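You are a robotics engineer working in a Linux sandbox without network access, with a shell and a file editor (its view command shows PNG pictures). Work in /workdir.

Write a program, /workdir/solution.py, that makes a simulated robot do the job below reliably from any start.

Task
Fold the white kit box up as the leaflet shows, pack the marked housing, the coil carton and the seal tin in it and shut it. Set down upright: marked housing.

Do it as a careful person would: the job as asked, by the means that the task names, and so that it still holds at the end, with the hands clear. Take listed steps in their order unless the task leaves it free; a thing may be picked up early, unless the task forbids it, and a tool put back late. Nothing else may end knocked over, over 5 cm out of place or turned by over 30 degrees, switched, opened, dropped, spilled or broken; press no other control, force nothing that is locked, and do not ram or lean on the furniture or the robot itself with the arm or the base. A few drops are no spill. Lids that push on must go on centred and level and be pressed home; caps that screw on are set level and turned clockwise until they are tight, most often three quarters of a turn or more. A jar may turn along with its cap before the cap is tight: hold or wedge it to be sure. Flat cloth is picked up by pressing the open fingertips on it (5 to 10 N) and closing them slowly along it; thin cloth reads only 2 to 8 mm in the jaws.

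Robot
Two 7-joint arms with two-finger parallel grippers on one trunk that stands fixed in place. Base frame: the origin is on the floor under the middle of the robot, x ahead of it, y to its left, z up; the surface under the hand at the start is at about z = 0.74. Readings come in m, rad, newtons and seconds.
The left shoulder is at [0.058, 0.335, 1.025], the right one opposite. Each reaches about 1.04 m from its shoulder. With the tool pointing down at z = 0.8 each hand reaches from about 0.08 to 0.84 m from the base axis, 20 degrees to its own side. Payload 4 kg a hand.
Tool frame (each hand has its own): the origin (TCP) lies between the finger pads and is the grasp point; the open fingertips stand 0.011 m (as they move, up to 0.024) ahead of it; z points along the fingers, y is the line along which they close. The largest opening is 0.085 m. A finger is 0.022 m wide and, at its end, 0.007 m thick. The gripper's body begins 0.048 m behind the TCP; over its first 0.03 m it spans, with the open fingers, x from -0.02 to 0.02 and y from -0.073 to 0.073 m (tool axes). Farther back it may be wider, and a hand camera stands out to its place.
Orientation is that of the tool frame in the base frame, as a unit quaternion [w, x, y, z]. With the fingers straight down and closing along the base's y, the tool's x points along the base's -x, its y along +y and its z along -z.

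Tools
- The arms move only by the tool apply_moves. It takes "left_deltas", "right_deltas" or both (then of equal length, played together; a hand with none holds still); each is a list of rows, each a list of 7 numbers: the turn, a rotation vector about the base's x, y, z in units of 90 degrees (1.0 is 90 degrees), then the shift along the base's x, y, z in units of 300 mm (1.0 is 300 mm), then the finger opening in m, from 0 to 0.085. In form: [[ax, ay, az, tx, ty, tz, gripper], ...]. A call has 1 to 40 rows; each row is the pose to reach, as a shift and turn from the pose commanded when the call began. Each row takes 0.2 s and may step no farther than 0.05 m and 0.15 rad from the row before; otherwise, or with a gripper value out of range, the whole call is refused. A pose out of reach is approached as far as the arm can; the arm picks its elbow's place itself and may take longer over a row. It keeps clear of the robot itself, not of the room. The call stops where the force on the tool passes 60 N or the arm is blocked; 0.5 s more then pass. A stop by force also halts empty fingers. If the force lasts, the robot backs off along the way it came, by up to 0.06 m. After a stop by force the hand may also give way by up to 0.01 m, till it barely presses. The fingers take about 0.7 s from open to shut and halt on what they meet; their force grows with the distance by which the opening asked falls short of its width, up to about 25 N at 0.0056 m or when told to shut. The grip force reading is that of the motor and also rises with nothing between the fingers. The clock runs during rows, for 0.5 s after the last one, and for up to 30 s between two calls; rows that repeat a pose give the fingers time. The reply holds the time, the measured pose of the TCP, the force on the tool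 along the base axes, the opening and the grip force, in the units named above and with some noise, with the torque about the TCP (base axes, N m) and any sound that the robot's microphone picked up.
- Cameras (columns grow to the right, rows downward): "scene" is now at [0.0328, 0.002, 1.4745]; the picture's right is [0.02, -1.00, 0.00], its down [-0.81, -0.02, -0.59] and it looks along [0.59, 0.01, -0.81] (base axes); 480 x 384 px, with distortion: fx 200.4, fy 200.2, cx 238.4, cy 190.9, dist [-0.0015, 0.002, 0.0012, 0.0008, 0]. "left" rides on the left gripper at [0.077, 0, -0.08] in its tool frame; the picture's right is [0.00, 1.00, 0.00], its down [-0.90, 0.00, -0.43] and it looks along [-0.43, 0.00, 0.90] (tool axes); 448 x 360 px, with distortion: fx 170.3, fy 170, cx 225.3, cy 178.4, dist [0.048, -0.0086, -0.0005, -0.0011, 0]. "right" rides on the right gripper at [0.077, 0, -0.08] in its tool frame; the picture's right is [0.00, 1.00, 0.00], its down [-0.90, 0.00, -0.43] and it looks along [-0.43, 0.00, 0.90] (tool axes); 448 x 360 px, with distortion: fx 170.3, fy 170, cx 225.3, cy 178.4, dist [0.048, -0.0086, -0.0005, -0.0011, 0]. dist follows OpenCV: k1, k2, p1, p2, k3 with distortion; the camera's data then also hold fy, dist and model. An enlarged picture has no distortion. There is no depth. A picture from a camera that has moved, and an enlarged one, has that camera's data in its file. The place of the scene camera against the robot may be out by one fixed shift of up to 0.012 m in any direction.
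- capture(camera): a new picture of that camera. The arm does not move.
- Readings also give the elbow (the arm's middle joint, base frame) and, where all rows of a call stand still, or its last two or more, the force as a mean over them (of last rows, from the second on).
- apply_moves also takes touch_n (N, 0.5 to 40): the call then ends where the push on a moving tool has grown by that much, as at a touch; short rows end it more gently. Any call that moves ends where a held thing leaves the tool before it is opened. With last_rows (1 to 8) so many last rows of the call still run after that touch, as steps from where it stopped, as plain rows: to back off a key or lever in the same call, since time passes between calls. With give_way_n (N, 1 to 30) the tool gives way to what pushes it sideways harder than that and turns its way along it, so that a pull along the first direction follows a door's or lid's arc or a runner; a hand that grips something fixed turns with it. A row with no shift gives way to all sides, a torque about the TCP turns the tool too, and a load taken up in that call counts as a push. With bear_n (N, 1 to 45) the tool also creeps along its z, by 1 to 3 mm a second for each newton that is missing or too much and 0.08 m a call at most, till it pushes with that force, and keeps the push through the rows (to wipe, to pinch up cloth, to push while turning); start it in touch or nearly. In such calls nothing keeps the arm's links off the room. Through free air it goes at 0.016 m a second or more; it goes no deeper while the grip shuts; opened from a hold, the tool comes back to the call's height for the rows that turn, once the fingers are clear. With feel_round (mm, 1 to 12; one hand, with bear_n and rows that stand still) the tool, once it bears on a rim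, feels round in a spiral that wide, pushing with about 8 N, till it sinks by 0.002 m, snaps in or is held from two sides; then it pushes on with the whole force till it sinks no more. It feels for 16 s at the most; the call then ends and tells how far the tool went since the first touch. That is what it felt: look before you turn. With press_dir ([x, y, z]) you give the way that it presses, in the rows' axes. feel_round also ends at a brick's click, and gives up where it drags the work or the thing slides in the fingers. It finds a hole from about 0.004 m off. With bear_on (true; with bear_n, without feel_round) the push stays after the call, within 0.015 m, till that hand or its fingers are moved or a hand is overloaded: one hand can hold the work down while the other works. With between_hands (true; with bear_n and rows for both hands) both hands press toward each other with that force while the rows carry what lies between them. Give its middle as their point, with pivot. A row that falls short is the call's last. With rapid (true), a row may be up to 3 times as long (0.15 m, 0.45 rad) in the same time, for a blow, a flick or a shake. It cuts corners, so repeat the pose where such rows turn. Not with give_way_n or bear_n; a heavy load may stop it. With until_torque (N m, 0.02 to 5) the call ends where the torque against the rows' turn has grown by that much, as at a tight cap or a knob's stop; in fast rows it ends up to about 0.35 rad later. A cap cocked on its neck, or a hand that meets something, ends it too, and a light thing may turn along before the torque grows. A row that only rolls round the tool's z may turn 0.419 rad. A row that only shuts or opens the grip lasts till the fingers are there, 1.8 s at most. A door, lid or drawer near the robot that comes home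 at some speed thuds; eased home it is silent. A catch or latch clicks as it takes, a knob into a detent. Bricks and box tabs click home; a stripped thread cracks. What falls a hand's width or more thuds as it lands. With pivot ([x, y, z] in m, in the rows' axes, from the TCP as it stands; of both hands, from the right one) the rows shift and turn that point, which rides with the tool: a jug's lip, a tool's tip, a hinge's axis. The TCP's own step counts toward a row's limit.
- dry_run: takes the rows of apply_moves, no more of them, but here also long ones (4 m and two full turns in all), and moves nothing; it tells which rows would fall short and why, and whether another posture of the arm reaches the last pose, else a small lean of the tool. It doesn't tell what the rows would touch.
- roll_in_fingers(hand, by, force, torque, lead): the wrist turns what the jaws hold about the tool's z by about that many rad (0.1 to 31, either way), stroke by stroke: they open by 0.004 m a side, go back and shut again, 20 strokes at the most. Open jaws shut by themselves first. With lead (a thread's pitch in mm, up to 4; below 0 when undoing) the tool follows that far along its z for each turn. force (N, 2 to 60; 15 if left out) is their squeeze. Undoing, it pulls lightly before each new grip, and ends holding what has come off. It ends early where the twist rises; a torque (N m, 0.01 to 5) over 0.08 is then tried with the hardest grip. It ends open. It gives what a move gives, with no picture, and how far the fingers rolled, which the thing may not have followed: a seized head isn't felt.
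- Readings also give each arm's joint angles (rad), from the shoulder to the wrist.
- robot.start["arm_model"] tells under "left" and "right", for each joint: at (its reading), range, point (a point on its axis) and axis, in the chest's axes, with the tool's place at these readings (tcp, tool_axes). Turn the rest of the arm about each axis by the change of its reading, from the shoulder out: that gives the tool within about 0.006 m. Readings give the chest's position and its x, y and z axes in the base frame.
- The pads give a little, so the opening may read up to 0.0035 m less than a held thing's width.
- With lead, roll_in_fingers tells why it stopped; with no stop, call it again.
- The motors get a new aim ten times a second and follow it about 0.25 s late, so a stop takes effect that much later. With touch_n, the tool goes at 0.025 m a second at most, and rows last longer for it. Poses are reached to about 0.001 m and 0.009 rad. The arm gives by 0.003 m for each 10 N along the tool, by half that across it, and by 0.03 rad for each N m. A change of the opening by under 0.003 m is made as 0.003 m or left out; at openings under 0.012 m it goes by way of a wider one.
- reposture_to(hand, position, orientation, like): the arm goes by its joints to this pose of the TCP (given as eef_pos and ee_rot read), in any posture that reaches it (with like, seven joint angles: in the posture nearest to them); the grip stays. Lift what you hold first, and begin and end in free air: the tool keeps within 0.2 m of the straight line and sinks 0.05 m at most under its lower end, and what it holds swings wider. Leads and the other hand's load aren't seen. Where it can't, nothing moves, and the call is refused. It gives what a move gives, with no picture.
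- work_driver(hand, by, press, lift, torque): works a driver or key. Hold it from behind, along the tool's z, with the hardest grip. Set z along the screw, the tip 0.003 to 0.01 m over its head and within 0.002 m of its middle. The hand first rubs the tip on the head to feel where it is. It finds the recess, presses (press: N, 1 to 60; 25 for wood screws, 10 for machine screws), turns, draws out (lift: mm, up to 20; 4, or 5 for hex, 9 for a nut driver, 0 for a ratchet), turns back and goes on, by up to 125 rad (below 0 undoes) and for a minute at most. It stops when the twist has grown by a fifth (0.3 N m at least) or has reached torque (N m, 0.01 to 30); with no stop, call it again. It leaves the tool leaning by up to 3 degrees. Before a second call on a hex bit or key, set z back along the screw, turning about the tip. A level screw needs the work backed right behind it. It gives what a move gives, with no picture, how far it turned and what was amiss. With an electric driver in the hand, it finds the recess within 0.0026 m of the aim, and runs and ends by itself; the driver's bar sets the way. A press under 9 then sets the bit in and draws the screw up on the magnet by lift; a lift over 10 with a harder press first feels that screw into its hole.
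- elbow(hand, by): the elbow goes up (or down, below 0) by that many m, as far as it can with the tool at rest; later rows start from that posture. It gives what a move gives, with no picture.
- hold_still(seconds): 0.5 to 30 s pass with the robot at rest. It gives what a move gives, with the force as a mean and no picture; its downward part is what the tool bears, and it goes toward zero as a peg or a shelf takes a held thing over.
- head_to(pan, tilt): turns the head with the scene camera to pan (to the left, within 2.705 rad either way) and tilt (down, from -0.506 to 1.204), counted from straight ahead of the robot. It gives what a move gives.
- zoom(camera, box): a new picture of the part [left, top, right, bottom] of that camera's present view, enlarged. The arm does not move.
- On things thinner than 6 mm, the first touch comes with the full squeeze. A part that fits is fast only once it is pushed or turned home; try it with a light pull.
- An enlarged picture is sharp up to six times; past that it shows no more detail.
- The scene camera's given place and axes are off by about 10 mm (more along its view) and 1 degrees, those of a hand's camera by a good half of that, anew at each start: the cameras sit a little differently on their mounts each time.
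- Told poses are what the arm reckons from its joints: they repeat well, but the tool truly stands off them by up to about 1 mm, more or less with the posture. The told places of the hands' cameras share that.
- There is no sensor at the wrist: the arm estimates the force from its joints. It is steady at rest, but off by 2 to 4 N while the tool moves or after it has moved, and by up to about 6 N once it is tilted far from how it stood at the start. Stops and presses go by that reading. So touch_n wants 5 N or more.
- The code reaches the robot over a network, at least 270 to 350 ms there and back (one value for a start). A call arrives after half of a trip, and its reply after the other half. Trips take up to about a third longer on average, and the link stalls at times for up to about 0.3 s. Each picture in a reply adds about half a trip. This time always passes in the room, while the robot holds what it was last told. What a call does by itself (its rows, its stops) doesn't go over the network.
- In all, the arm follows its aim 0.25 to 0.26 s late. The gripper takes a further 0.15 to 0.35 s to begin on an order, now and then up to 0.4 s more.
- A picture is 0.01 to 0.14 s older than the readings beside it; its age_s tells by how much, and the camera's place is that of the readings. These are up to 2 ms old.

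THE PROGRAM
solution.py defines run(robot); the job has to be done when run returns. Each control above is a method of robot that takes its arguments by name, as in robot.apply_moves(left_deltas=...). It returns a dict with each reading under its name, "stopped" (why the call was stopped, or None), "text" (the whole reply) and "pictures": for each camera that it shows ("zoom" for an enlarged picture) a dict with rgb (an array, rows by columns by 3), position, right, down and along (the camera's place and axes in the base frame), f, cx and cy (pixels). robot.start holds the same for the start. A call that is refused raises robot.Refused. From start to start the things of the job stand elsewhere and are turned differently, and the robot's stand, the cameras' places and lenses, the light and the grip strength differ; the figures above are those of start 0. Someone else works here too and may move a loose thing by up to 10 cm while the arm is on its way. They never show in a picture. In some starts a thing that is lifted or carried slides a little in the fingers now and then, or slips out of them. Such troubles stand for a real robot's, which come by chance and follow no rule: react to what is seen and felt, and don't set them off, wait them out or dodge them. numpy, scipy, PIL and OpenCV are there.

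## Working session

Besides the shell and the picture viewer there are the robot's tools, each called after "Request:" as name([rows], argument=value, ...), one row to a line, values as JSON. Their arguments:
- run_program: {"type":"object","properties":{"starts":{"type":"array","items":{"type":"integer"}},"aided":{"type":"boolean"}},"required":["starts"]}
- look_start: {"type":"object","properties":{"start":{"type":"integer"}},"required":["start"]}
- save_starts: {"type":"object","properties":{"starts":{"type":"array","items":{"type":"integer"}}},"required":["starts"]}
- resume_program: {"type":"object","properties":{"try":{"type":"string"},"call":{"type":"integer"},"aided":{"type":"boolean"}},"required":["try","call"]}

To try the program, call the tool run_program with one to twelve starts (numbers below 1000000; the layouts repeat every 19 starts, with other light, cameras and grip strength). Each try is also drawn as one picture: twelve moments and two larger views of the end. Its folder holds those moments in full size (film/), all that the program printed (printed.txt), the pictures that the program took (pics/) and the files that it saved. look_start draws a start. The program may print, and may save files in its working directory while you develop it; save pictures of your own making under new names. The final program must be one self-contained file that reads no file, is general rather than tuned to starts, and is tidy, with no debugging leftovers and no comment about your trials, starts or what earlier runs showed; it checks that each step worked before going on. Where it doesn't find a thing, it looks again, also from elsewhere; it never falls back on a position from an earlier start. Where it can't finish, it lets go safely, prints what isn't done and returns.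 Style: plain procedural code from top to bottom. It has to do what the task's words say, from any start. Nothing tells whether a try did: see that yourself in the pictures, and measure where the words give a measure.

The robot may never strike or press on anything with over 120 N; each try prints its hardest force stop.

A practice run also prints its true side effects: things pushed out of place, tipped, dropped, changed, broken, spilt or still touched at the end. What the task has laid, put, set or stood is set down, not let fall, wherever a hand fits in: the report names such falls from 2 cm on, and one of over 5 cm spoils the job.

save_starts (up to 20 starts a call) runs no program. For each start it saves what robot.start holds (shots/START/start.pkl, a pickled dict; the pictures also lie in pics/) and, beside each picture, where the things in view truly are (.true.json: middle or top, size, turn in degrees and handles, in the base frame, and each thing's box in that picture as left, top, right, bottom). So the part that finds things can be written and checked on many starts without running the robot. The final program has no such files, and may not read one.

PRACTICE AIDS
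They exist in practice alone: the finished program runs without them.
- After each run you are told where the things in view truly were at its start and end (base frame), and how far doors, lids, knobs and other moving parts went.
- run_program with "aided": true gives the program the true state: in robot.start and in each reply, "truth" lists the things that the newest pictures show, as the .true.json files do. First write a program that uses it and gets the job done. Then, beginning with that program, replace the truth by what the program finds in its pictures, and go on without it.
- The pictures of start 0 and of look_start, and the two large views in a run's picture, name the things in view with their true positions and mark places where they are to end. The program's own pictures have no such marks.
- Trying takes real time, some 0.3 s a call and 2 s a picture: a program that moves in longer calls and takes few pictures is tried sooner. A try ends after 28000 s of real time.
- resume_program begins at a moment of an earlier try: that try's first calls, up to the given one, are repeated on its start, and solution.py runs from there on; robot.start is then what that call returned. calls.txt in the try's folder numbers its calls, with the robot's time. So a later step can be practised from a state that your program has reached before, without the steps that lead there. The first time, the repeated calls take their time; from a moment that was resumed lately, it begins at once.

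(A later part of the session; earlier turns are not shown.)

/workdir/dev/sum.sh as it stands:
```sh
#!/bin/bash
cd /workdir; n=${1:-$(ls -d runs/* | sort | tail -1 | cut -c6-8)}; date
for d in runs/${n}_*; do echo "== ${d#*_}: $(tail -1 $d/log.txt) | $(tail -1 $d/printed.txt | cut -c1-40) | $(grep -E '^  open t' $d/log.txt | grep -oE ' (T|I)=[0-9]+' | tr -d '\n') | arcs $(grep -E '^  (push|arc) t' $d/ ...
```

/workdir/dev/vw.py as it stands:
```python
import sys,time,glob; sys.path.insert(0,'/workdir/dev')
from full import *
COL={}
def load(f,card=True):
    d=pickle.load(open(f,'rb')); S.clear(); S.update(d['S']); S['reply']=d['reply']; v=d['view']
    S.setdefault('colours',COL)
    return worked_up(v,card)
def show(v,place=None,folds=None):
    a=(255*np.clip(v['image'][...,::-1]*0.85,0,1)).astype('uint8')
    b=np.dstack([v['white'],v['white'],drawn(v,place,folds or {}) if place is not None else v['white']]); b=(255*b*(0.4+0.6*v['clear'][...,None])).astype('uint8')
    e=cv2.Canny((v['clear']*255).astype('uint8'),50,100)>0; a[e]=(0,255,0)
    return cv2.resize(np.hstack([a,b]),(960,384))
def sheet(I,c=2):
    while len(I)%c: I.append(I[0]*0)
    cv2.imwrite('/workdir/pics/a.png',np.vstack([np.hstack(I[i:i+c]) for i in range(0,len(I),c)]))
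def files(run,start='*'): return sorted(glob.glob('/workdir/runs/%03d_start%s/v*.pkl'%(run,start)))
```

Request:
run_program(starts=[39,47,56,57,59,60,62,63], aided=true)

```text
start 39: the program ran to its end; ended at 644 s after 276 calls; force stops 0; side effects: none; picture: runs/051_start39/film.png
truly, at the start (base frame, m): white kit box middle [0.336, 0.071, 0.741], turned -6.0 degrees; marked housing middle [0.577, -0.008, 0.756], turned -132.0 degrees; white kit box inside top [0.336, 0.073, 0.743], turned -6.0 degrees; coil carton middle [0.602, -0.106, 0.755], turned 51.0 degrees; seal tin middle [0.266, -0.133, 0.75], turned 29.0 degrees; white kit box right back ear middle [0.447, 0.142, 0.741], turned to 0.0 degrees (shut 90.0, open 0.0); white kit box right lid wing middle [0.445, 0.224, 0.741], turned to 0.0 degrees (shut 90.0, open 0.0); white kit box back wall middle [0.344, 0.154, 0.741], turned to -0.0 degrees (shut 90.0, open 0.0); white kit box lid middle [0.352, 0.231, 0.741], turned to -0.0 degrees (shut 90.0, open 0.0); white kit box right side middle [0.438, 0.06, 0.741], turned to 0.0 degrees (shut 90.0, open 0.0); red air hose middle [0.41, -0.335, 0.743]; white kit box lid flap middle [0.36, 0.304, 0.741], turned to 0.0 degrees (shut 90.0, open 0.0); white kit box left lid wing middle [0.26, 0.244, 0.741], turned to 0.0 degrees (shut 90.0, open 0.0); white kit box left back ear middle [0.242, 0.164, 0.741], turned to 0.0 degrees (shut 90.0, open 0.0); white kit box right front ear middle [0.429, -0.025, 0.741], turned to -0.0 degrees (shut 90.0, open 0.0); white kit box front wall middle [0.327, -0.012, 0.741], turned to -0.0 degrees (shut 90.0, open 0.0)
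truly, at the end (base frame, m): white kit box middle [0.442, 0.159, 0.741], turned -4.0 degrees; marked housing middle [0.438, 0.166, 0.759], turned -94.0 degrees; white kit box inside top [0.442, 0.161, 0.743], turned -4.0 degrees; coil carton middle [0.397, 0.168, 0.758], turned 86.0 degrees; seal tin middle [0.482, 0.163, 0.753], turned -6.0 degrees; red air hose middle [0.41, -0.335, 0.743]; red plug middle [0.291, -0.365, 0.747], turned -90.0 degrees; yellow plug middle [0.291, -0.425, 0.747], turned -90.0 degrees; red plug middle [0.291, -0.305, 0.747], turned -90.0 degrees; white kit box left back ear middle [0.389, 0.221, 0.763], turned to 89.3 degrees (shut 90.0, open 0.0); white kit box back wall middle [0.446, 0.222, 0.763], turned to 87.1 degrees (shut 90.0, open 0.0); white kit box right back ear middle [0.503, 0.214, 0.763], turned to 89.3 degrees (shut 90.0, open 0.0); white kit box lid middle [0.442, 0.166, 0.784], turned to 92.9 degrees (shut 90.0, open 0.0); white kit box left lid wing middle [0.368, 0.168, 0.769], turned to 98.0 degrees (shut 90.0, open 0.0); white kit box left side middle [0.36, 0.164, 0.763], turned to 89.5 degrees (shut 90.0, open 0.0); white kit box right lid wing middle [0.517, 0.159, 0.769], turned to 98.6 degrees (shut 90.0, open 0.0)
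truly, parts that move: white kit box right back ear turns from 90 (shut) to 0 (open) degrees: 0 at the start, -4.9 to 155.4 on the way, 89.3 at the end; white kit box right lid wing turns from 90 (shut) to 0 (open) degrees: 0 at the start, 0 to 167.9 on the way, 98.6 at the end; white kit box back wall turns from 90 (shut) to 0 (open) degrees: -0 at the start, -0.4 to 90.6 on the way, 87.1 at the end; white kit box lid turns from 90 (shut) to 0 (open) degrees: -0 at the start, -0.1 to 92.9 on the way, 92.9 at the end; white kit box right side turns from 90 (shut) to 0 (open) degrees: 0 at the start, 0 to 136.7 on the way, 89.6 at the end; white kit box lid flap turns from 90 (shut) to 0 (open) degrees: 0 at the start, 0 to 107 on the way, 86.5 at the end; white kit box left lid wing turns from 90 (shut) to 0 (open) degrees: 0 at the start, 0 to 166.7 on the way, 98 at the end; white kit box left back ear turns from 90 (shut) to 0 (open) degrees: 0 at the start, -6.1 to 153.2 on the way, 89.3 at the end
The box is folded, packed and shut.

start 47: the program ran to its end; ended at 652 s after 272 calls; force stops 0; side effects: none; picture: runs/051_start47/film.png
truly, at the start (base frame, m): white kit box middle [0.458, 0.259, 0.741], turned -13.0 degrees; marked housing middle [0.495, -0.148, 0.756], turned -162.0 degrees; white kit box inside top [0.458, 0.261, 0.743], turned -13.0 degrees; coil carton middle [0.524, -0.039, 0.755], turned 77.0 degrees; seal tin middle [0.377, 0.044, 0.75], turned -128.0 degrees; white kit box lid middle [0.494, 0.416, 0.741], turned to -0.0 degrees (shut 90.0, open 0.0); white kit box back wall middle [0.476, 0.34, 0.741], turned to -0.0 degrees (shut 90.0, open 0.0); white kit box right lid wing middle [0.585, 0.398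, 0.741], turned to 0.0 degrees (shut 90.0, open 0.0); white kit box right back ear middle [0.576, 0.317, 0.741], turned to 0.0 degrees (shut 90.0, open 0.0); white kit box lid flap middle [0.51, 0.488, 0.741], turned to 0.0 degrees (shut 90.0, open 0.0); white kit box left lid wing middle [0.404, 0.44, 0.741], turned to 0.0 degrees (shut 90.0, open 0.0); white kit box left back ear middle [0.376, 0.363, 0.741], turned to 0.0 degrees (shut 90.0, open 0.0); red air hose middle [0.46, -0.335, 0.743]; white kit box right side middle [0.558, 0.236, 0.741], turned to 0.0 degrees (shut 90.0, open 0.0); white kit box left side middle [0.357, 0.282, 0.741], turned to 0.0 degrees (shut 90.0, open 0.0); red plug middle [0.341, -0.305, 0.747], turned -90.0 degrees
truly, at the end (base frame, m): white kit box middle [0.469, 0.262, 0.741], turned -3.0 degrees; white kit box inside top [0.469, 0.264, 0.743], turned -3.0 degrees; coil carton middle [0.424, 0.272, 0.758], turned 88.0 degrees; seal tin middle [0.51, 0.268, 0.753], turned -168.0 degrees; red plug middle [0.341, -0.365, 0.747], turned -90.0 degrees; yellow plug middle [0.341, -0.425, 0.747], turned -90.0 degrees; red air hose middle [0.46, -0.335, 0.743]; white kit box left back ear middle [0.415, 0.324, 0.763], turned to 89.3 degrees (shut 90.0, open 0.0); red plug middle [0.341, -0.305, 0.747], turned -90.0 degrees; white kit box back wall middle [0.472, 0.325, 0.763], turned to 87.1 degrees (shut 90.0, open 0.0); white kit box lid middle [0.47, 0.27, 0.784], turned to 93.0 degrees (shut 90.0, open 0.0); white kit box left lid wing middle [0.395, 0.27, 0.769], turned to 98.2 degrees (shut 90.0, open 0.0); white kit box left side middle [0.388, 0.266, 0.763], turned to 89.5 degrees (shut 90.0, open 0.0); white kit box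 right back ear middle [0.529, 0.318, 0.763], turned to 89.3 degrees (shut 90.0, open 0.0); white kit box right lid wing middle [0.544, 0.264, 0.769], turned to 98.9 degrees (shut 90.0, open 0.0); white kit box wall top middle [0.467, 0.204, 0.784], turned to 92.2 degrees (shut 90.0, open 0.0)
truly, parts that move: white kit box lid turns from 90 (shut) to 0 (open) degrees: -0 at the start, -0.2 to 93 on the way, 93 at the end; white kit box back wall turns from 90 (shut) to 0 (open) degrees: -0 at the start, -0.4 to 90.6 on the way, 87.1 at the end; white kit box right lid wing turns from 90 (shut) to 0 (open) degrees: 0 at the start, 0 to 168.3 on the way, 98.9 at the end; white kit box right back ear turns from 90 (shut) to 0 (open) degrees: 0 at the start, -5 to 155.3 on the way, 89.3 at the end; white kit box lid flap turns from 90 (shut) to 0 (open) degrees: 0 at the start, 0 to 102.2 on the way, 86.4 at the end; white kit box left lid wing turns from 90 (shut) to 0 (open) degrees: 0 at the start, 0 to 166.6 on the way, 98.2 at the end; white kit box left back ear turns from 90 (shut) to 0 (open) degrees: 0 at the start, -5.5 to 153.1 on the way, 89.3 at the end; white kit box right side turns from 90 (shut) to 0 (open) degrees: 0 at the start, 0 to 136.8 on the way, 89.5 at the end
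The box is folded, packed and shut.

start 56: the program ran to its end; ended at 632 s after 271 calls; force stops 0; side effects: none; picture: runs/051_start56/film.png
truly, at the start (base frame, m): white kit box middle [0.459, 0.2, 0.741], turned -5.0 degrees; marked housing middle [0.507, -0.115, 0.756], turned -57.0 degrees; white kit box inside top [0.459, 0.202, 0.743], turned -5.0 degrees; coil carton middle [0.27, -0.12, 0.755], turned -31.0 degrees; seal tin middle [0.331, 0.0, 0.75], turned 54.0 degrees; white kit box back wall middle [0.466, 0.283, 0.741], turned to -0.0 degrees (shut 90.0, open 0.0); white kit box lid middle [0.472, 0.361, 0.741], turned to -0.0 degrees (shut 90.0, open 0.0); white kit box left back ear middle [0.363, 0.291, 0.741], turned to 0.0 degrees (shut 90.0, open 0.0); white kit box left lid wing middle [0.38, 0.372, 0.741], turned to 0.0 degrees (shut 90.0, open 0.0); white kit box right back ear middle [0.568, 0.274, 0.741], turned to 0.0 degrees (shut 90.0, open 0.0); white kit box right lid wing middle [0.565, 0.356, 0.741], turned to 0.0 degrees (shut 90.0, open 0.0); white kit box left side middle [0.356, 0.209, 0.741], turned to 0.0 degrees (shut 90.0, open 0.0); white kit box lid flap middle [0.478, 0.434, 0.741], turned to 0.0 degrees (shut 90.0, open 0.0); white kit box right side middle [0.562, 0.192, 0.741], turned to 0.0 degrees (shut 90.0, open 0.0); white kit box front wall middle [0.452, 0.117, 0.741], turned to -0.0 degrees (shut 90.0, open 0.0); leaflet middle [0.721, 0.223, 0.873], turned -91.0 degrees
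truly, at the end (base frame, m): white kit box middle [0.461, 0.208, 0.741], turned -3.0 degrees; marked housing middle [0.455, 0.214, 0.759], turned -92.0 degrees; white kit box inside top [0.461, 0.21, 0.743], turned -3.0 degrees; seal tin middle [0.501, 0.212, 0.753], turned 13.0 degrees; red air hose middle [0.41, -0.335, 0.743]; red plug middle [0.291, -0.365, 0.747], turned -90.0 degrees; yellow plug middle [0.291, -0.425, 0.747], turned -90.0 degrees; red plug middle [0.291, -0.305, 0.747], turned -90.0 degrees; white kit box left back ear middle [0.406, 0.269, 0.763], turned to 89.3 degrees (shut 90.0, open 0.0); white kit box back wall middle [0.464, 0.27, 0.763], turned to 87.2 degrees (shut 90.0, open 0.0); white kit box right back ear middle [0.521, 0.263, 0.763], turned to 89.3 degrees (shut 90.0, open 0.0); white kit box lid middle [0.461, 0.215, 0.784], turned to 93.6 degrees (shut 90.0, open 0.0); white kit box left lid wing middle [0.387, 0.216, 0.768], turned to 100.8 degrees (shut 90.0, open 0.0); white kit box left side middle [0.379, 0.212, 0.763], turned to 89.6 degrees (shut 90.0, open 0.0); white kit box right lid wing middle [0.535, 0.209, 0.768], turned to 100.8 degrees (shut 90.0, open 0.0); white kit box right side middle [0.542, 0.204, 0.763], turned to 89.6 degrees (shut 90.0, open 0.0)
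truly, parts that move: white kit box back wall turns from 90 (shut) to 0 (open) degrees: -0 at the start, -0.4 to 90.6 on the way, 87.2 at the end; white kit box lid turns from 90 (shut) to 0 (open) degrees: -0 at the start, -0.1 to 93.6 on the way, 93.6 at the end; white kit box left back ear turns from 90 (shut) to 0 (open) degrees: 0 at the start, -9 to 151.8 on the way, 89.3 at the end; white kit box left lid wing turns from 90 (shut) to 0 (open) degrees: 0 at the start, 0 to 170.8 on the way, 100.8 at the end; white kit box right back ear turns from 90 (shut) to 0 (open) degrees: 0 at the start, -2.6 to 156.1 on the way, 89.3 at the end; white kit box right lid wing turns from 90 (shut) to 0 (open) degrees: 0 at the start, 0 to 171.2 on the way, 100.8 at the end; white kit box left side turns from 90 (shut) to 0 (open) degrees: 0 at the start, 0 to 138.7 on the way, 89.6 at the end; white kit box lid flap turns from 90 (shut) to 0 (open) degrees: 0 at the start, 0 to 99.4 on the way, 85.9 at the end
The box is folded, packed and shut.

start 57: the program ran to its end; ended at 784 s after 320 calls; force stops 0; side effects: none; picture: runs/051_start57/film.png
truly, at the start (base frame, m): white kit box middle [0.553, 0.071, 0.741], turned -147.0 degrees; marked housing middle [0.404, 0.014, 0.756], turned -137.0 degrees; white kit box inside top [0.553, 0.069, 0.743], turned -147.0 degrees; coil carton middle [0.516, -0.14, 0.755], turned 95.0 degrees; seal tin middle [0.767, -0.171, 0.75], turned -65.0 degrees; white kit box inner wall middle [0.481, 0.182, 0.741], turned to 0.0 degrees (shut 90.0, open 0.0); white kit box wall top middle [0.494, 0.162, 0.741], turned to -0.0 degrees (shut 90.0, open 0.0); white kit box front wall middle [0.507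, 0.141, 0.741], turned to -0.0 degrees (shut 90.0, open 0.0); white kit box right lid wing middle [0.563, -0.117, 0.741], turned to 0.0 degrees (shut 90.0, open 0.0); white kit box left front ear middle [0.593, 0.198, 0.741], turned to -0.0 degrees (shut 90.0, open 0.0); red plug middle [0.441, -0.355, 0.747], turned -90.0 degrees; white kit box right back ear middle [0.511, -0.054, 0.741], turned to 0.0 degrees (shut 90.0, open 0.0); white kit box right front ear middle [0.42, 0.087, 0.741], turned to -0.0 degrees (shut 90.0, open 0.0); white kit box left side middle [0.639, 0.127, 0.741], turned to 0.0 degrees (shut 90.0, open 0.0); red air hose middle [0.56, -0.385, 0.743]; red plug middle [0.441, -0.415, 0.747], turned -90.0 degrees
truly, at the end (base frame, m): white kit box middle [0.548, 0.181, 0.741], turned -2.0 degrees; marked housing middle [0.543, 0.188, 0.759], turned -93.0 degrees; white kit box inside top [0.548, 0.182, 0.743], turned -2.0 degrees; coil carton middle [0.504, 0.189, 0.758], turned 87.0 degrees; seal tin middle [0.589, 0.185, 0.753], turned -68.0 degrees; red plug middle [0.441, -0.355, 0.747], turned -90.0 degrees; red plug middle [0.441, -0.415, 0.747], turned -90.0 degrees; yellow plug middle [0.441, -0.475, 0.747], turned -90.0 degrees; red air hose middle [0.56, -0.385, 0.743]; white kit box left back ear middle [0.493, 0.241, 0.763], turned to 89.3 degrees (shut 90.0, open 0.0); white kit box back wall middle [0.551, 0.243, 0.763], turned to 87.1 degrees (shut 90.0, open 0.0); white kit box left lid wing middle [0.474, 0.188, 0.768], turned to 98.9 degrees (shut 90.0, open 0.0); white kit box left side middle [0.466, 0.184, 0.763], turned to 89.4 degrees (shut 90.0, open 0.0); white kit box lid middle [0.548, 0.188, 0.784], turned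 to 93.3 degrees (shut 90.0, open 0.0); white kit box right back ear middle [0.608, 0.237, 0.763], turned to 89.3 degrees (shut 90.0, open 0.0); white kit box left front ear middle [0.491, 0.125, 0.763], turned to 89.5 degrees (shut 90.0, open 0.0)
truly, parts that move: white kit box inner wall turns from 90 (shut) to 0 (open) degrees: 0 at the start, 0 to 123.4 on the way, 88.2 at the end; white kit box wall top turns from 90 (shut) to 0 (open) degrees: -0 at the start, -0 to 93.3 on the way, 90.8 at the end; white kit box front wall turns from 90 (shut) to 0 (open) degrees: -0 at the start, -0 to 93.3 on the way, 89.3 at the end; white kit box right lid wing turns from 90 (shut) to 0 (open) degrees: 0 at the start, 0 to 170.1 on the way, 100.1 at the end; white kit box left front ear turns from 90 (shut) to 0 (open) degrees: -0 at the start, -6.1 to 152.9 on the way, 89.5 at the end; white kit box right back ear turns from 90 (shut) to 0 (open) degrees: 0 at the start, -3.6 to 154.5 on the way, 89.3 at the end; white kit box right front ear turns from 90 (shut) to 0 (open) degrees: -0 at the start, -3.6 to 154.3 on the way, 89.5 at the end; white kit box left side turns from 90 (shut) to 0 (open) degrees: 0 at the start, 0 to 137.3 on the way, 89.4 at the end
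The box is folded, packed and shut.

start 59: the program ran to its end; ended at 607 s after 269 calls; force stops 0; side effects: none; picture: runs/051_start59/film.png
truly, at the start (base frame, m): white kit box middle [0.402, 0.226, 0.741], turned -9.0 degrees; marked housing middle [0.545, -0.005, 0.756], turned -150.0 degrees; white kit box inside top [0.403, 0.227, 0.743], turned -9.0 degrees; coil carton middle [0.263, 0.018, 0.755], turned 80.0 degrees; seal tin middle [0.271, -0.143, 0.75], turned 60.0 degrees; white kit box right lid wing middle [0.519, 0.374, 0.741], turned to 0.0 degrees (shut 90.0, open 0.0); white kit box lid middle [0.427, 0.385, 0.741], turned to -0.0 degrees (shut 90.0, open 0.0); white kit box right back ear middle [0.517, 0.292, 0.741], turned to 0.0 degrees (shut 90.0, open 0.0); white kit box lid flap middle [0.438, 0.458, 0.741], turned to 0.0 degrees (shut 90.0, open 0.0); leaflet middle [0.695, 0.298, 0.873], turned -85.0 degrees; white kit box back wall middle [0.415, 0.308, 0.741], turned to -0.0 degrees (shut 90.0, open 0.0); white kit box left lid wing middle [0.336, 0.402, 0.741], turned to 0.0 degrees (shut 90.0, open 0.0); white kit box right side middle [0.504, 0.21, 0.741], turned to 0.0 degrees (shut 90.0, open 0.0); white kit box left back ear middle [0.313, 0.323, 0.741], turned to 0.0 degrees (shut 90.0, open 0.0); white kit box left side middle [0.301, 0.241, 0.741], turned to 0.0 degrees (shut 90.0, open 0.0); white kit box right front ear middle [0.491, 0.126, 0.741], turned to -0.0 degrees (shut 90.0, open 0.0)
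truly, at the end (base frame, m): white kit box middle [0.418, 0.205, 0.741], turned -1.0 degrees; marked housing middle [0.413, 0.213, 0.759], turned -91.0 degrees; white kit box inside top [0.418, 0.207, 0.743], turned -1.0 degrees; red air hose middle [0.41, -0.335, 0.743]; red plug middle [0.291, -0.365, 0.747], turned -90.0 degrees; yellow plug middle [0.291, -0.425, 0.747], turned -90.0 degrees; red plug middle [0.291, -0.305, 0.747], turned -90.0 degrees; white kit box back wall middle [0.419, 0.268, 0.763], turned to 87.1 degrees (shut 90.0, open 0.0); white kit box left back ear middle [0.362, 0.265, 0.763], turned to 89.3 degrees (shut 90.0, open 0.0); white kit box right back ear middle [0.476, 0.262, 0.763], turned to 89.3 degrees (shut 90.0, open 0.0); white kit box lid middle [0.418, 0.212, 0.784], turned to 93.2 degrees (shut 90.0, open 0.0); white kit box left lid wing middle [0.344, 0.211, 0.769], turned to 100.8 degrees (shut 90.0, open 0.0); white kit box left side middle [0.336, 0.207, 0.763], turned to 89.6 degrees (shut 90.0, open 0.0); white kit box right lid wing middle [0.492, 0.208, 0.769], turned to 100.1 degrees (shut 90.0, open 0.0); white kit box right side middle [0.499, 0.203, 0.763], turned to 89.6 degrees (shut 90.0, open 0.0); leaflet middle [0.695, 0.298, 0.873], turned -85.0 degrees
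truly, parts that move: white kit box right lid wing turns from 90 (shut) to 0 (open) degrees: 0 at the start, 0 to 170 on the way, 100.1 at the end; white kit box lid turns from 90 (shut) to 0 (open) degrees: -0 at the start, -0.1 to 93.2 on the way, 93.2 at the end; white kit box right back ear turns from 90 (shut) to 0 (open) degrees: 0 at the start, -4.2 to 155.1 on the way, 89.3 at the end; white kit box lid flap turns from 90 (shut) to 0 (open) degrees: 0 at the start, 0 to 108.1 on the way, 86.2 at the end; white kit box back wall turns from 90 (shut) to 0 (open) degrees: -0 at the start, -0.7 to 90.6 on the way, 87.1 at the end; white kit box left lid wing turns from 90 (shut) to 0 (open) degrees: 0 at the start, 0 to 171 on the way, 100.8 at the end; white kit box right side turns from 90 (shut) to 0 (open) degrees: 0 at the start, 0 to 136.4 on the way, 89.6 at the end; white kit box left back ear turns from 90 (shut) to 0 (open) degrees: 0 at the start, -5.9 to 155 on the way, 89.3 at the end
The box is folded, packed and shut.

start 60: the program ran to its end; ended at 734 s after 310 calls; force stops 0; side effects: none; picture: runs/051_start60/film.png
truly, at the start (base frame, m): white kit box middle [0.5, 0.157, 0.741], turned 58.0 degrees; marked housing middle [0.45, -0.111, 0.756], turned -99.0 degrees; white kit box inside top [0.498, 0.158, 0.743], turned 58.0 degrees; coil carton middle [0.543, -0.172, 0.755], turned -146.0 degrees; seal tin middle [0.335, -0.075, 0.75], turned -152.0 degrees; white kit box left front ear middle [0.516, 0.024, 0.741], turned to -0.0 degrees (shut 90.0, open 0.0); red air hose middle [0.46, -0.385, 0.743]; white kit box back wall middle [0.429, 0.201, 0.741], turned to -0.0 degrees (shut 90.0, open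 0.0); white kit box left back ear middle [0.375, 0.114, 0.741], turned to 0.0 degrees (shut 90.0, open 0.0); white kit box left side middle [0.444, 0.07, 0.741], turned to 0.0 degrees (shut 90.0, open 0.0); white kit box lid middle [0.364, 0.243, 0.741], turned to -0.0 degrees (shut 90.0, open 0.0); red plug middle [0.341, -0.355, 0.747], turned -90.0 degrees; white kit box left lid wing middle [0.312, 0.166, 0.741], turned to 0.0 degrees (shut 90.0, open 0.0); white kit box right back ear middle [0.485, 0.288, 0.741], turned to 0.0 degrees (shut 90.0, open 0.0); white kit box inner wall middle [0.612, 0.085, 0.741], turned to 0.0 degrees (shut 90.0, open 0.0); white kit box right side middle [0.555, 0.244, 0.741], turned to 0.0 degrees (shut 90.0, open 0.0)
truly, at the end (base frame, m): white kit box middle [0.477, 0.161, 0.741], turned -2.0 degrees; marked housing middle [0.473, 0.166, 0.759], turned -91.0 degrees; white kit box inside top [0.477, 0.163, 0.743], turned -2.0 degrees; coil carton middle [0.432, 0.168, 0.758], turned -91.0 degrees; seal tin middle [0.516, 0.166, 0.753], turned 175.0 degrees; red plug middle [0.341, -0.355, 0.747], turned -90.0 degrees; red plug middle [0.341, -0.415, 0.747], turned -90.0 degrees; red air hose middle [0.46, -0.385, 0.743]; yellow plug middle [0.341, -0.475, 0.747], turned -90.0 degrees; white kit box left back ear middle [0.421, 0.221, 0.763], turned to 89.3 degrees (shut 90.0, open 0.0); white kit box back wall middle [0.478, 0.224, 0.763], turned to 87.1 degrees (shut 90.0, open 0.0); white kit box right back ear middle [0.536, 0.218, 0.763], turned to 89.3 degrees (shut 90.0, open 0.0); white kit box lid middle [0.477, 0.168, 0.784], turned to 93.4 degrees (shut 90.0, open 0.0); white kit box left lid wing middle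 [0.402, 0.168, 0.768], turned to 98.2 degrees (shut 90.0, open 0.0); white kit box left side middle [0.395, 0.163, 0.763], turned to 89.5 degrees (shut 90.0, open 0.0); white kit box right lid wing middle [0.551, 0.164, 0.768], turned to 98.6 degrees (shut 90.0, open 0.0)
truly, parts that move: white kit box left front ear turns from 90 (shut) to 0 (open) degrees: -0 at the start, -6.6 to 151.9 on the way, 89.5 at the end; white kit box back wall turns from 90 (shut) to 0 (open) degrees: -0 at the start, -0.5 to 90.6 on the way, 87.1 at the end; white kit box left back ear turns from 90 (shut) to 0 (open) degrees: 0 at the start, -6.6 to 152.8 on the way, 89.3 at the end; white kit box left side turns from 90 (shut) to 0 (open) degrees: 0 at the start, 0 to 137.6 on the way, 89.5 at the end; white kit box lid turns from 90 (shut) to 0 (open) degrees: -0 at the start, -0.1 to 93.5 on the way, 93.4 at the end; white kit box left lid wing turns from 90 (shut) to 0 (open) degrees: 0 at the start, 0 to 166.7 on the way, 98.2 at the end; white kit box right back ear turns from 90 (shut) to 0 (open) degrees: 0 at the start, -2.8 to 155.7 on the way, 89.3 at the end; white kit box inner wall turns from 90 (shut) to 0 (open) degrees: 0 at the start, 0 to 121.9 on the way, 87 at the end
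Could not shut the lid: the lid does not stay shut.
The box is folded, packed and shut.

start 62: the program ran to its end; ended at 752 s after 310 calls; force stops 0; side effects: none; picture: runs/051_start62/film.png
truly, at the start (base frame, m): white kit box middle [0.502, 0.044, 0.741], turned -126.0 degrees; marked housing middle [0.545, -0.213, 0.756], turned -53.0 degrees; white kit box inside top [0.504, 0.043, 0.743], turned -126.0 degrees; coil carton middle [0.663, -0.235, 0.755], turned -30.0 degrees; seal tin middle [0.441, -0.263, 0.75], turned 55.0 degrees; white kit box left side middle [0.563, 0.127, 0.741], turned to 0.0 degrees (shut 90.0, open 0.0); white kit box left front ear middle [0.494, 0.177, 0.741], turned to -0.0 degrees (shut 90.0, open 0.0); white kit box front wall middle [0.435, 0.092, 0.741], turned to -0.0 degrees (shut 90.0, open 0.0); white kit box wall top middle [0.415, 0.107, 0.741], turned to -0.0 degrees (shut 90.0, open 0.0); white kit box left back ear middle [0.63, 0.079, 0.741], turned to 0.0 degrees (shut 90.0, open 0.0); white kit box inner wall middle [0.395, 0.121, 0.741], turned to 0.0 degrees (shut 90.0, open 0.0); white kit box back wall middle [0.57, -0.005, 0.741], turned to -0.0 degrees (shut 90.0, open 0.0); white kit box right side middle [0.442, -0.04, 0.741], turned to 0.0 degrees (shut 90.0, open 0.0); white kit box right front ear middle [0.373, 0.01, 0.741], turned to -0.0 degrees (shut 90.0, open 0.0); white kit box left lid wing middle [0.69, 0.023, 0.741], turned to 0.0 degrees (shut 90.0, open 0.0); white kit box lid middle [0.633, -0.051, 0.741], turned to -0.0 degrees (shut 90.0, open 0.0)
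truly, at the end (base frame, m): white kit box middle [0.504, 0.138, 0.741], turned -3.0 degrees; marked housing middle [0.499, 0.144, 0.759], turned -93.0 degrees; white kit box inside top [0.504, 0.139, 0.743], turned -3.0 degrees; coil carton middle [0.462, 0.146, 0.758], turned -94.0 degrees; seal tin middle [0.546, 0.142, 0.753], turned 54.0 degrees; red plug middle [0.441, -0.455, 0.747], turned -90.0 degrees; red plug middle [0.441, -0.515, 0.747], turned -90.0 degrees; red air hose middle [0.56, -0.485, 0.743]; yellow plug middle [0.441, -0.575, 0.747], turned -90.0 degrees; white kit box left back ear middle [0.45, 0.199, 0.763], turned to 89.3 degrees (shut 90.0, open 0.0); white kit box back wall middle [0.508, 0.2, 0.763], turned to 87.1 degrees (shut 90.0, open 0.0); white kit box left lid wing middle [0.43, 0.146, 0.769], turned to 100.1 degrees (shut 90.0, open 0.0); white kit box right back ear middle [0.565, 0.193, 0.763], turned to 89.3 degrees (shut 90.0, open 0.0); white kit box lid middle [0.505, 0.145, 0.785], turned to 92.7 degrees (shut 90.0, open 0.0); white kit box left side middle [0.423, 0.142, 0.763], turned to 89.6 degrees (shut 90.0, open 0.0); folded work t-shirt middle [0.578, 0.738, 0.77], turned -89.0 degrees
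truly, parts that move: white kit box left side turns from 90 (shut) to 0 (open) degrees: 0 at the start, 0 to 137.2 on the way, 89.6 at the end; white kit box left front ear turns from 90 (shut) to 0 (open) degrees: -0 at the start, -5.9 to 152.9 on the way, 89.5 at the end; white kit box front wall turns from 90 (shut) to 0 (open) degrees: -0 at the start, -0 to 91.5 on the way, 89.3 at the end; white kit box wall top turns from 90 (shut) to 0 (open) degrees: -0 at the start, -0 to 95.9 on the way, 93 at the end; white kit box left back ear turns from 90 (shut) to 0 (open) degrees: 0 at the start, -5.8 to 153.6 on the way, 89.3 at the end; white kit box inner wall turns from 90 (shut) to 0 (open) degrees: 0 at the start, 0 to 123.2 on the way, 86 at the end; white kit box back wall turns from 90 (shut) to 0 (open) degrees: -0 at the start, -1 to 90.6 on the way, 87.1 at the end; white kit box right side turns from 90 (shut) to 0 (open) degrees: 0 at the start, 0 to 134.3 on the way, 89.6 at the end
The box is folded, packed and shut.

start 63: the program ran to its end; ended at 693 s after 308 calls; force stops 0; side effects: none; picture: runs/051_start63/film.png
truly, at the start (base frame, m): white kit box middle [0.4, 0.19, 0.741], turned 38.0 degrees; marked housing middle [0.641, -0.087, 0.756], turned 68.0 degrees; white kit box inside top [0.399, 0.192, 0.743], turned 38.0 degrees; coil carton middle [0.563, -0.047, 0.755], turned 69.0 degrees; seal tin middle [0.446, -0.07, 0.75], turned -101.0 degrees; leaflet middle [0.744, 0.282, 0.873], turned -84.0 degrees; white kit box right side middle [0.482, 0.253, 0.741], turned to 0.0 degrees (shut 90.0, open 0.0); white kit box right front ear middle [0.534, 0.186, 0.741], turned to -0.0 degrees (shut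 90.0, open 0.0); white kit box right back ear middle [0.431, 0.318, 0.741], turned to 0.0 degrees (shut 90.0, open 0.0); white kit box right lid wing middle [0.374, 0.377, 0.741], turned to 0.0 degrees (shut 90.0, open 0.0); white kit box front wall middle [0.451, 0.124, 0.741], turned to -0.0 degrees (shut 90.0, open 0.0); white kit box back wall middle [0.35, 0.256, 0.741], turned to -0.0 degrees (shut 90.0, open 0.0); white kit box wall top middle [0.466, 0.105, 0.741], turned to -0.0 degrees (shut 90.0, open 0.0); white kit box inner wall middle [0.481, 0.085, 0.741], turned to -0.0 degrees (shut 90.0, open 0.0); red plug middle [0.341, -0.255, 0.747], turned -90.0 degrees; red air hose middle [0.46, -0.285, 0.743]
truly, at the end (base frame, m): white kit box middle [0.457, 0.208, 0.741], turned 1.0 degrees; marked housing middle [0.451, 0.215, 0.759], turned 90.0 degrees; white kit box inside top [0.457, 0.21, 0.743], turned 1.0 degrees; coil carton middle [0.411, 0.213, 0.758], turned 91.0 degrees; seal tin middle [0.496, 0.215, 0.753], turned -130.0 degrees; yellow plug middle [0.341, -0.375, 0.747], turned -90.0 degrees; red plug middle [0.341, -0.315, 0.747], turned -90.0 degrees; red air hose middle [0.46, -0.285, 0.743]; red plug middle [0.341, -0.255, 0.747], turned -90.0 degrees; white kit box left back ear middle [0.4, 0.266, 0.763], turned to 89.3 degrees (shut 90.0, open 0.0); white kit box back wall middle [0.457, 0.271, 0.763], turned to 87.1 degrees (shut 90.0, open 0.0); white kit box right back ear middle [0.514, 0.267, 0.763], turned to 89.3 degrees (shut 90.0, open 0.0); white kit box lid middle [0.457, 0.215, 0.784], turned to 92.9 degrees (shut 90.0, open 0.0); white kit box left lid wing middle [0.383, 0.212, 0.769], turned to 100.0 degrees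 (shut 90.0, open 0.0); white kit box left side middle [0.376, 0.208, 0.763], turned to 89.5 degrees (shut 90.0, open 0.0); white kit box right lid wing middle [0.531, 0.214, 0.769], turned to 100.6 degrees (shut 90.0, open 0.0)
truly, parts that move: white kit box right side turns from 90 (shut) to 0 (open) degrees: 0 at the start, 0 to 136.2 on the way, 89.5 at the end; white kit box right front ear turns from 90 (shut) to 0 (open) degrees: -0 at the start, -3.7 to 154.2 on the way, 89.5 at the end; white kit box right back ear turns from 90 (shut) to 0 (open) degrees: 0 at the start, -3.7 to 156.3 on the way, 89.3 at the end; white kit box right lid wing turns from 90 (shut) to 0 (open) degrees: 0 at the start, 0 to 170.8 on the way, 100.6 at the end; white kit box front wall turns from 90 (shut) to 0 (open) degrees: -0 at the start, -0 to 91.1 on the way, 89.3 at the end; white kit box back wall turns from 90 (shut) to 0 (open) degrees: -0 at the start, -0.4 to 90.6 on the way, 87.1 at the end; white kit box wall top turns from 90 (shut) to 0 (open) degrees: -0 at the start, -0 to 95 on the way, 92.5 at the end; white kit box inner wall turns from 90 (shut) to 0 (open) degrees: -0 at the start, -0 to 122 on the way, 86.5 at the end
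Could not pack the seal tin: the seal tin is not in the fingers.
The box is folded, packed and shut.
```

```bash
cd /workdir; dev/sum.sh
```

```text
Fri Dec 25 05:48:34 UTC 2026
== start39: end t644 cpu 22 | The box is folded, packed and shut. |  T=94 I=87 | arcs Ls=35 Rs=45 Lw=40 Rw=46 Fl=45  |  B=87 Lid=93
== start47: end t651 cpu 21 | The box is folded, packed and shut. |  T=94 I=87 | arcs Ls=36 Rs=46 Lw=38 Rw=45 Fl=46  |  B=87 Lid=93
== start56: end t632 cpu 21 | The box is folded, packed and shut. |  T=95 I=86 | arcs Ls=36 Rs=43 Lw=36 Rw=44 Fl=45  |  B=87 Lid=94
== start57: end t784 cpu 26 | The box is folded, packed and shut. |  T=91 I=90 | arcs Ls=35 Rs=47 Lw=34 Rw=46 Fl=42 Fl=57 Fl=60 Fl=62  |  B=87 Lid=93
== start59: end t606 cpu 21 | The box is folded, packed and shut. |  T=95 I=85 | arcs Ls=36 Rs=44 Lw=36 Rw=43 Fl=47  |  B=87 Lid=93
== start60: end t733 cpu 24 | The box is folded, packed and shut. |  T=94 I=86 | arcs Ls=35 Rs=45 Lw=38 Rw=46 Fl=46  |  B=87 Lid=94 B=87 Lid=93
      1 SNAG shut the lid the lid does not stay shut
== start62: end t751 cpu 26 | The box is folded, packed and shut. |  T=96 I=85 | arcs Ls=34 Rs=8 Lw=5 Lw=60 Rw=46 Fl=46  |  B=87 Lid=93
== start63: end t693 cpu 24 | The box is folded, packed and shut. |  T=95 I=86 | arcs Ls=35 Rs=6 Rs=52 Lw=34 Rw=44 Fl=44 Fl=57 Fl=62 Fl=61  |  B=87 Lid=93
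      1 SNAG pack the seal tin the seal tin is not in the fingers
```

```bash
cd /workdir; for d in runs/051_*; do echo ${d#*_} $(grep -B1 "^  shut t" $d/log.txt | grep look | cut -c3-100); done; sed -n '/SNAG shut/,$p' runs/051_start60/log.txt | sed -E 's/ (LFe|RFe|LBe|RBe|Ls|Rs)=[-0-9]+//g' | cut -c1-170 | head -30; grep -A14 "RAISE THE FLAP" runs/051_start57/log.txt | grep look; cat dev/w13.py
```

```text
start39 look v63 moved 1.9 q0.97 s1.00 err -0.7,-1.2,-0.1 B=90(87) Lid=91(93) Fl=94(?)
start47 look v62 moved 0.4 q0.93 s1.00 err -1.2,-2.1,-0.2 B=91(87) Lid=91(93) Fl=94(?)
start56 look v62 moved 0.1 q0.96 s1.00 err -1.4,-1.8,-0.7 B=90(87) Lid=90(94) Fl=96(?)
start57 look v70 moved 2.0 q0.95 s1.00 err -0.2,-1.7,0.5 B=90(87) Lid=91(93) Fl=92(?)
start59 look v61 moved 2.2 q0.97 s1.00 err -0.6,-0.7,0.4 B=90(87) Lid=91(93) Fl=89(?)
start60 look v64 moved 1.6 q0.96 s1.00 err -1.4,-1.5,-0.3 B=90(87) Lid=98(94) Fl=97(?) look v70 moved 1.1 q0.96 s1.00 err -1.4,-1.5,-0.2 B=90(87) Lid=91(93) Fl=106(?)
start62 look v70 moved 1.6 q0.95 s1.00 err -1.2,-1.6,0.3 B=89(87) Lid=92(93) Fl=98(?)
start63 look v70 moved 0.6 q0.94 s1.00 err -0.9,-1.5,-0.1 B=90(87) Lid=91(93) Fl=95(?)
SNAG shut the lid the lid does not stay shut
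  look v66 moved 1.3 q0.96 s1.00 err -1.7,-1.7,-0.3
  look v67 moved 0.2 q0.97 s1.00 err -1.2,-1.4,-0.2
  look v68 moved 0.3 q0.94 s0.80 err -1.1,-1.4,-0.4
  press f0 -1 k 1.7 t676 F=91 T=92 I=87 Lid=94 Fl=86 Lw=98 Rw=99 off -1.1,-1.4,-0.4 | L -84,284,250 F1,-0,-2 g85 R -0,-60,47 F-6,-7,21 g0
  lid under t684 F=91 T=92 I=87 Lid=94 Fl=86 Lw=98 Rw=99 off -0.7,-1.1,-0.3 | L -0,213,10 F1,0,-0 g0 R 0,-60,47 F-4,-6,21 g0
  lid up t691 F=91 T=92 I=87 Lid=94 Fl=86 Lw=98 Rw=99 off -0.4,-0.9,-0.2 | L -0,18,132 F-2,0,2 g0 R 1,-60,47 F-4,-6,20 g0
  look v69 moved 1.2 q0.74 s0.72 err -1.3,-1.3,-0.0 B=89(?) Lid=26(94) Fl=122(86)
  opened t699 F=91 T=92 I=87 B=87 Lid=94 Fl=86 Rw=99 off -1.2,-1.0,0.1 | L -0,59,75 F-0,-1,1 g80 R 0,-60,47 F-3,-5,20 g0
  lid 52 t701 F=91 T=92 I=87 B=87 Lid=93 Fl=86 Rw=99 off -1.2,-1.0,0.1 | L 0,34,62 F-0,1,0 g81 R 0,-60,47 F-3,-5,20 g0
  lid low t706 F=89 T=92 I=87 B=87 Lid=93 Fl=86 Lw=98 Rw=99 off -1.2,-2.7,-0.4 | L 0,31,56 F-0,-2,2 g80 R 0,-96,62 F1,0,-2 g0
  flap in t709 F=89 T=92 I=87 B=87 Lid=93 Fl=86 Rw=99 off -1.2,-2.7,-0.4 | L 0,30,56 F-1,-1,2 g80 R 0,-57,48 F0,-3,-0 g0
  flap down t711 F=89 T=92 I=87 B=87 Lid=93 Fl=86 Rw=99 off -1.2,-2.7,-0.4 | L 0,27,45 F0,-2,1 g80 R 0,-57,48 F1,-3,-2 g0
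  flap left t713 F=89 T=92 I=87 B=87 Lid=93 Fl=86 Lw=98 Rw=99 off -1.2,-2.6,-0.4 | L 0,27,45 F-0,-1,1 g80 R -1,-111,68 F2,-1,-1 g0
  home t714 F=89 T=92 I=87 B=87 Lid=93 Fl=86 Lw=98 Rw=99 off -1.2,-2.6,-0.4 | L -0,27,33 F-0,-2,1 g80 R -0,-111,68 F2,-2,-1 g0
  look v70 moved 1.1 q0.96 s1.00 err -1.4,-1.5,-0.2 B=90(87) Lid=91(93) Fl=106(?)
  shut t733 B=87 Lid=93 Lw=98 Rw=99 off -1.4,-1.5,-0.2 | L -84,285,250 F-1,-1,-1 g85 R -64,-545,251 F2,-3,-3 g85
end t733 cpu 24
  look v44 moved 2.0 q0.80 s0.64 err -0.4,-1.3,0.4
  look v45 moved 2.8 q0.75 s0.55 err -0.9,-2.5,-0.1 Fl=4(14)
  look v46 moved 1.1 q0.75 s0.55 err -1.0,-2.5,-0.1 Fl=4(16)
  look v47 moved 0.4 q0.74 s0.55 err -0.6,-2.1,0.0 Fl=4(15)
  look v48 moved 0.4 q0.79 s0.55 err -0.6,-2.0,-0.1 Fl=5(15)
import sys; sys.path.insert(0,'/workdir/dev')
from vw import *
I=[]
for a in sys.argv[1:]:
    r,st,n=map(int,a.split(':'))
    v=load(files(r,st)[n-1]); p,f,T=true_state(); f={**S['folds'],**f}
    p2,_=fit_box(v,S['place'],f); print(a,'q with true folds %.2f'%agreement(v,p2,f)[0], p2-p)
    I.append(cv2.resize(show(v,p2,f),(800,320)))
sheet(I,2)
```

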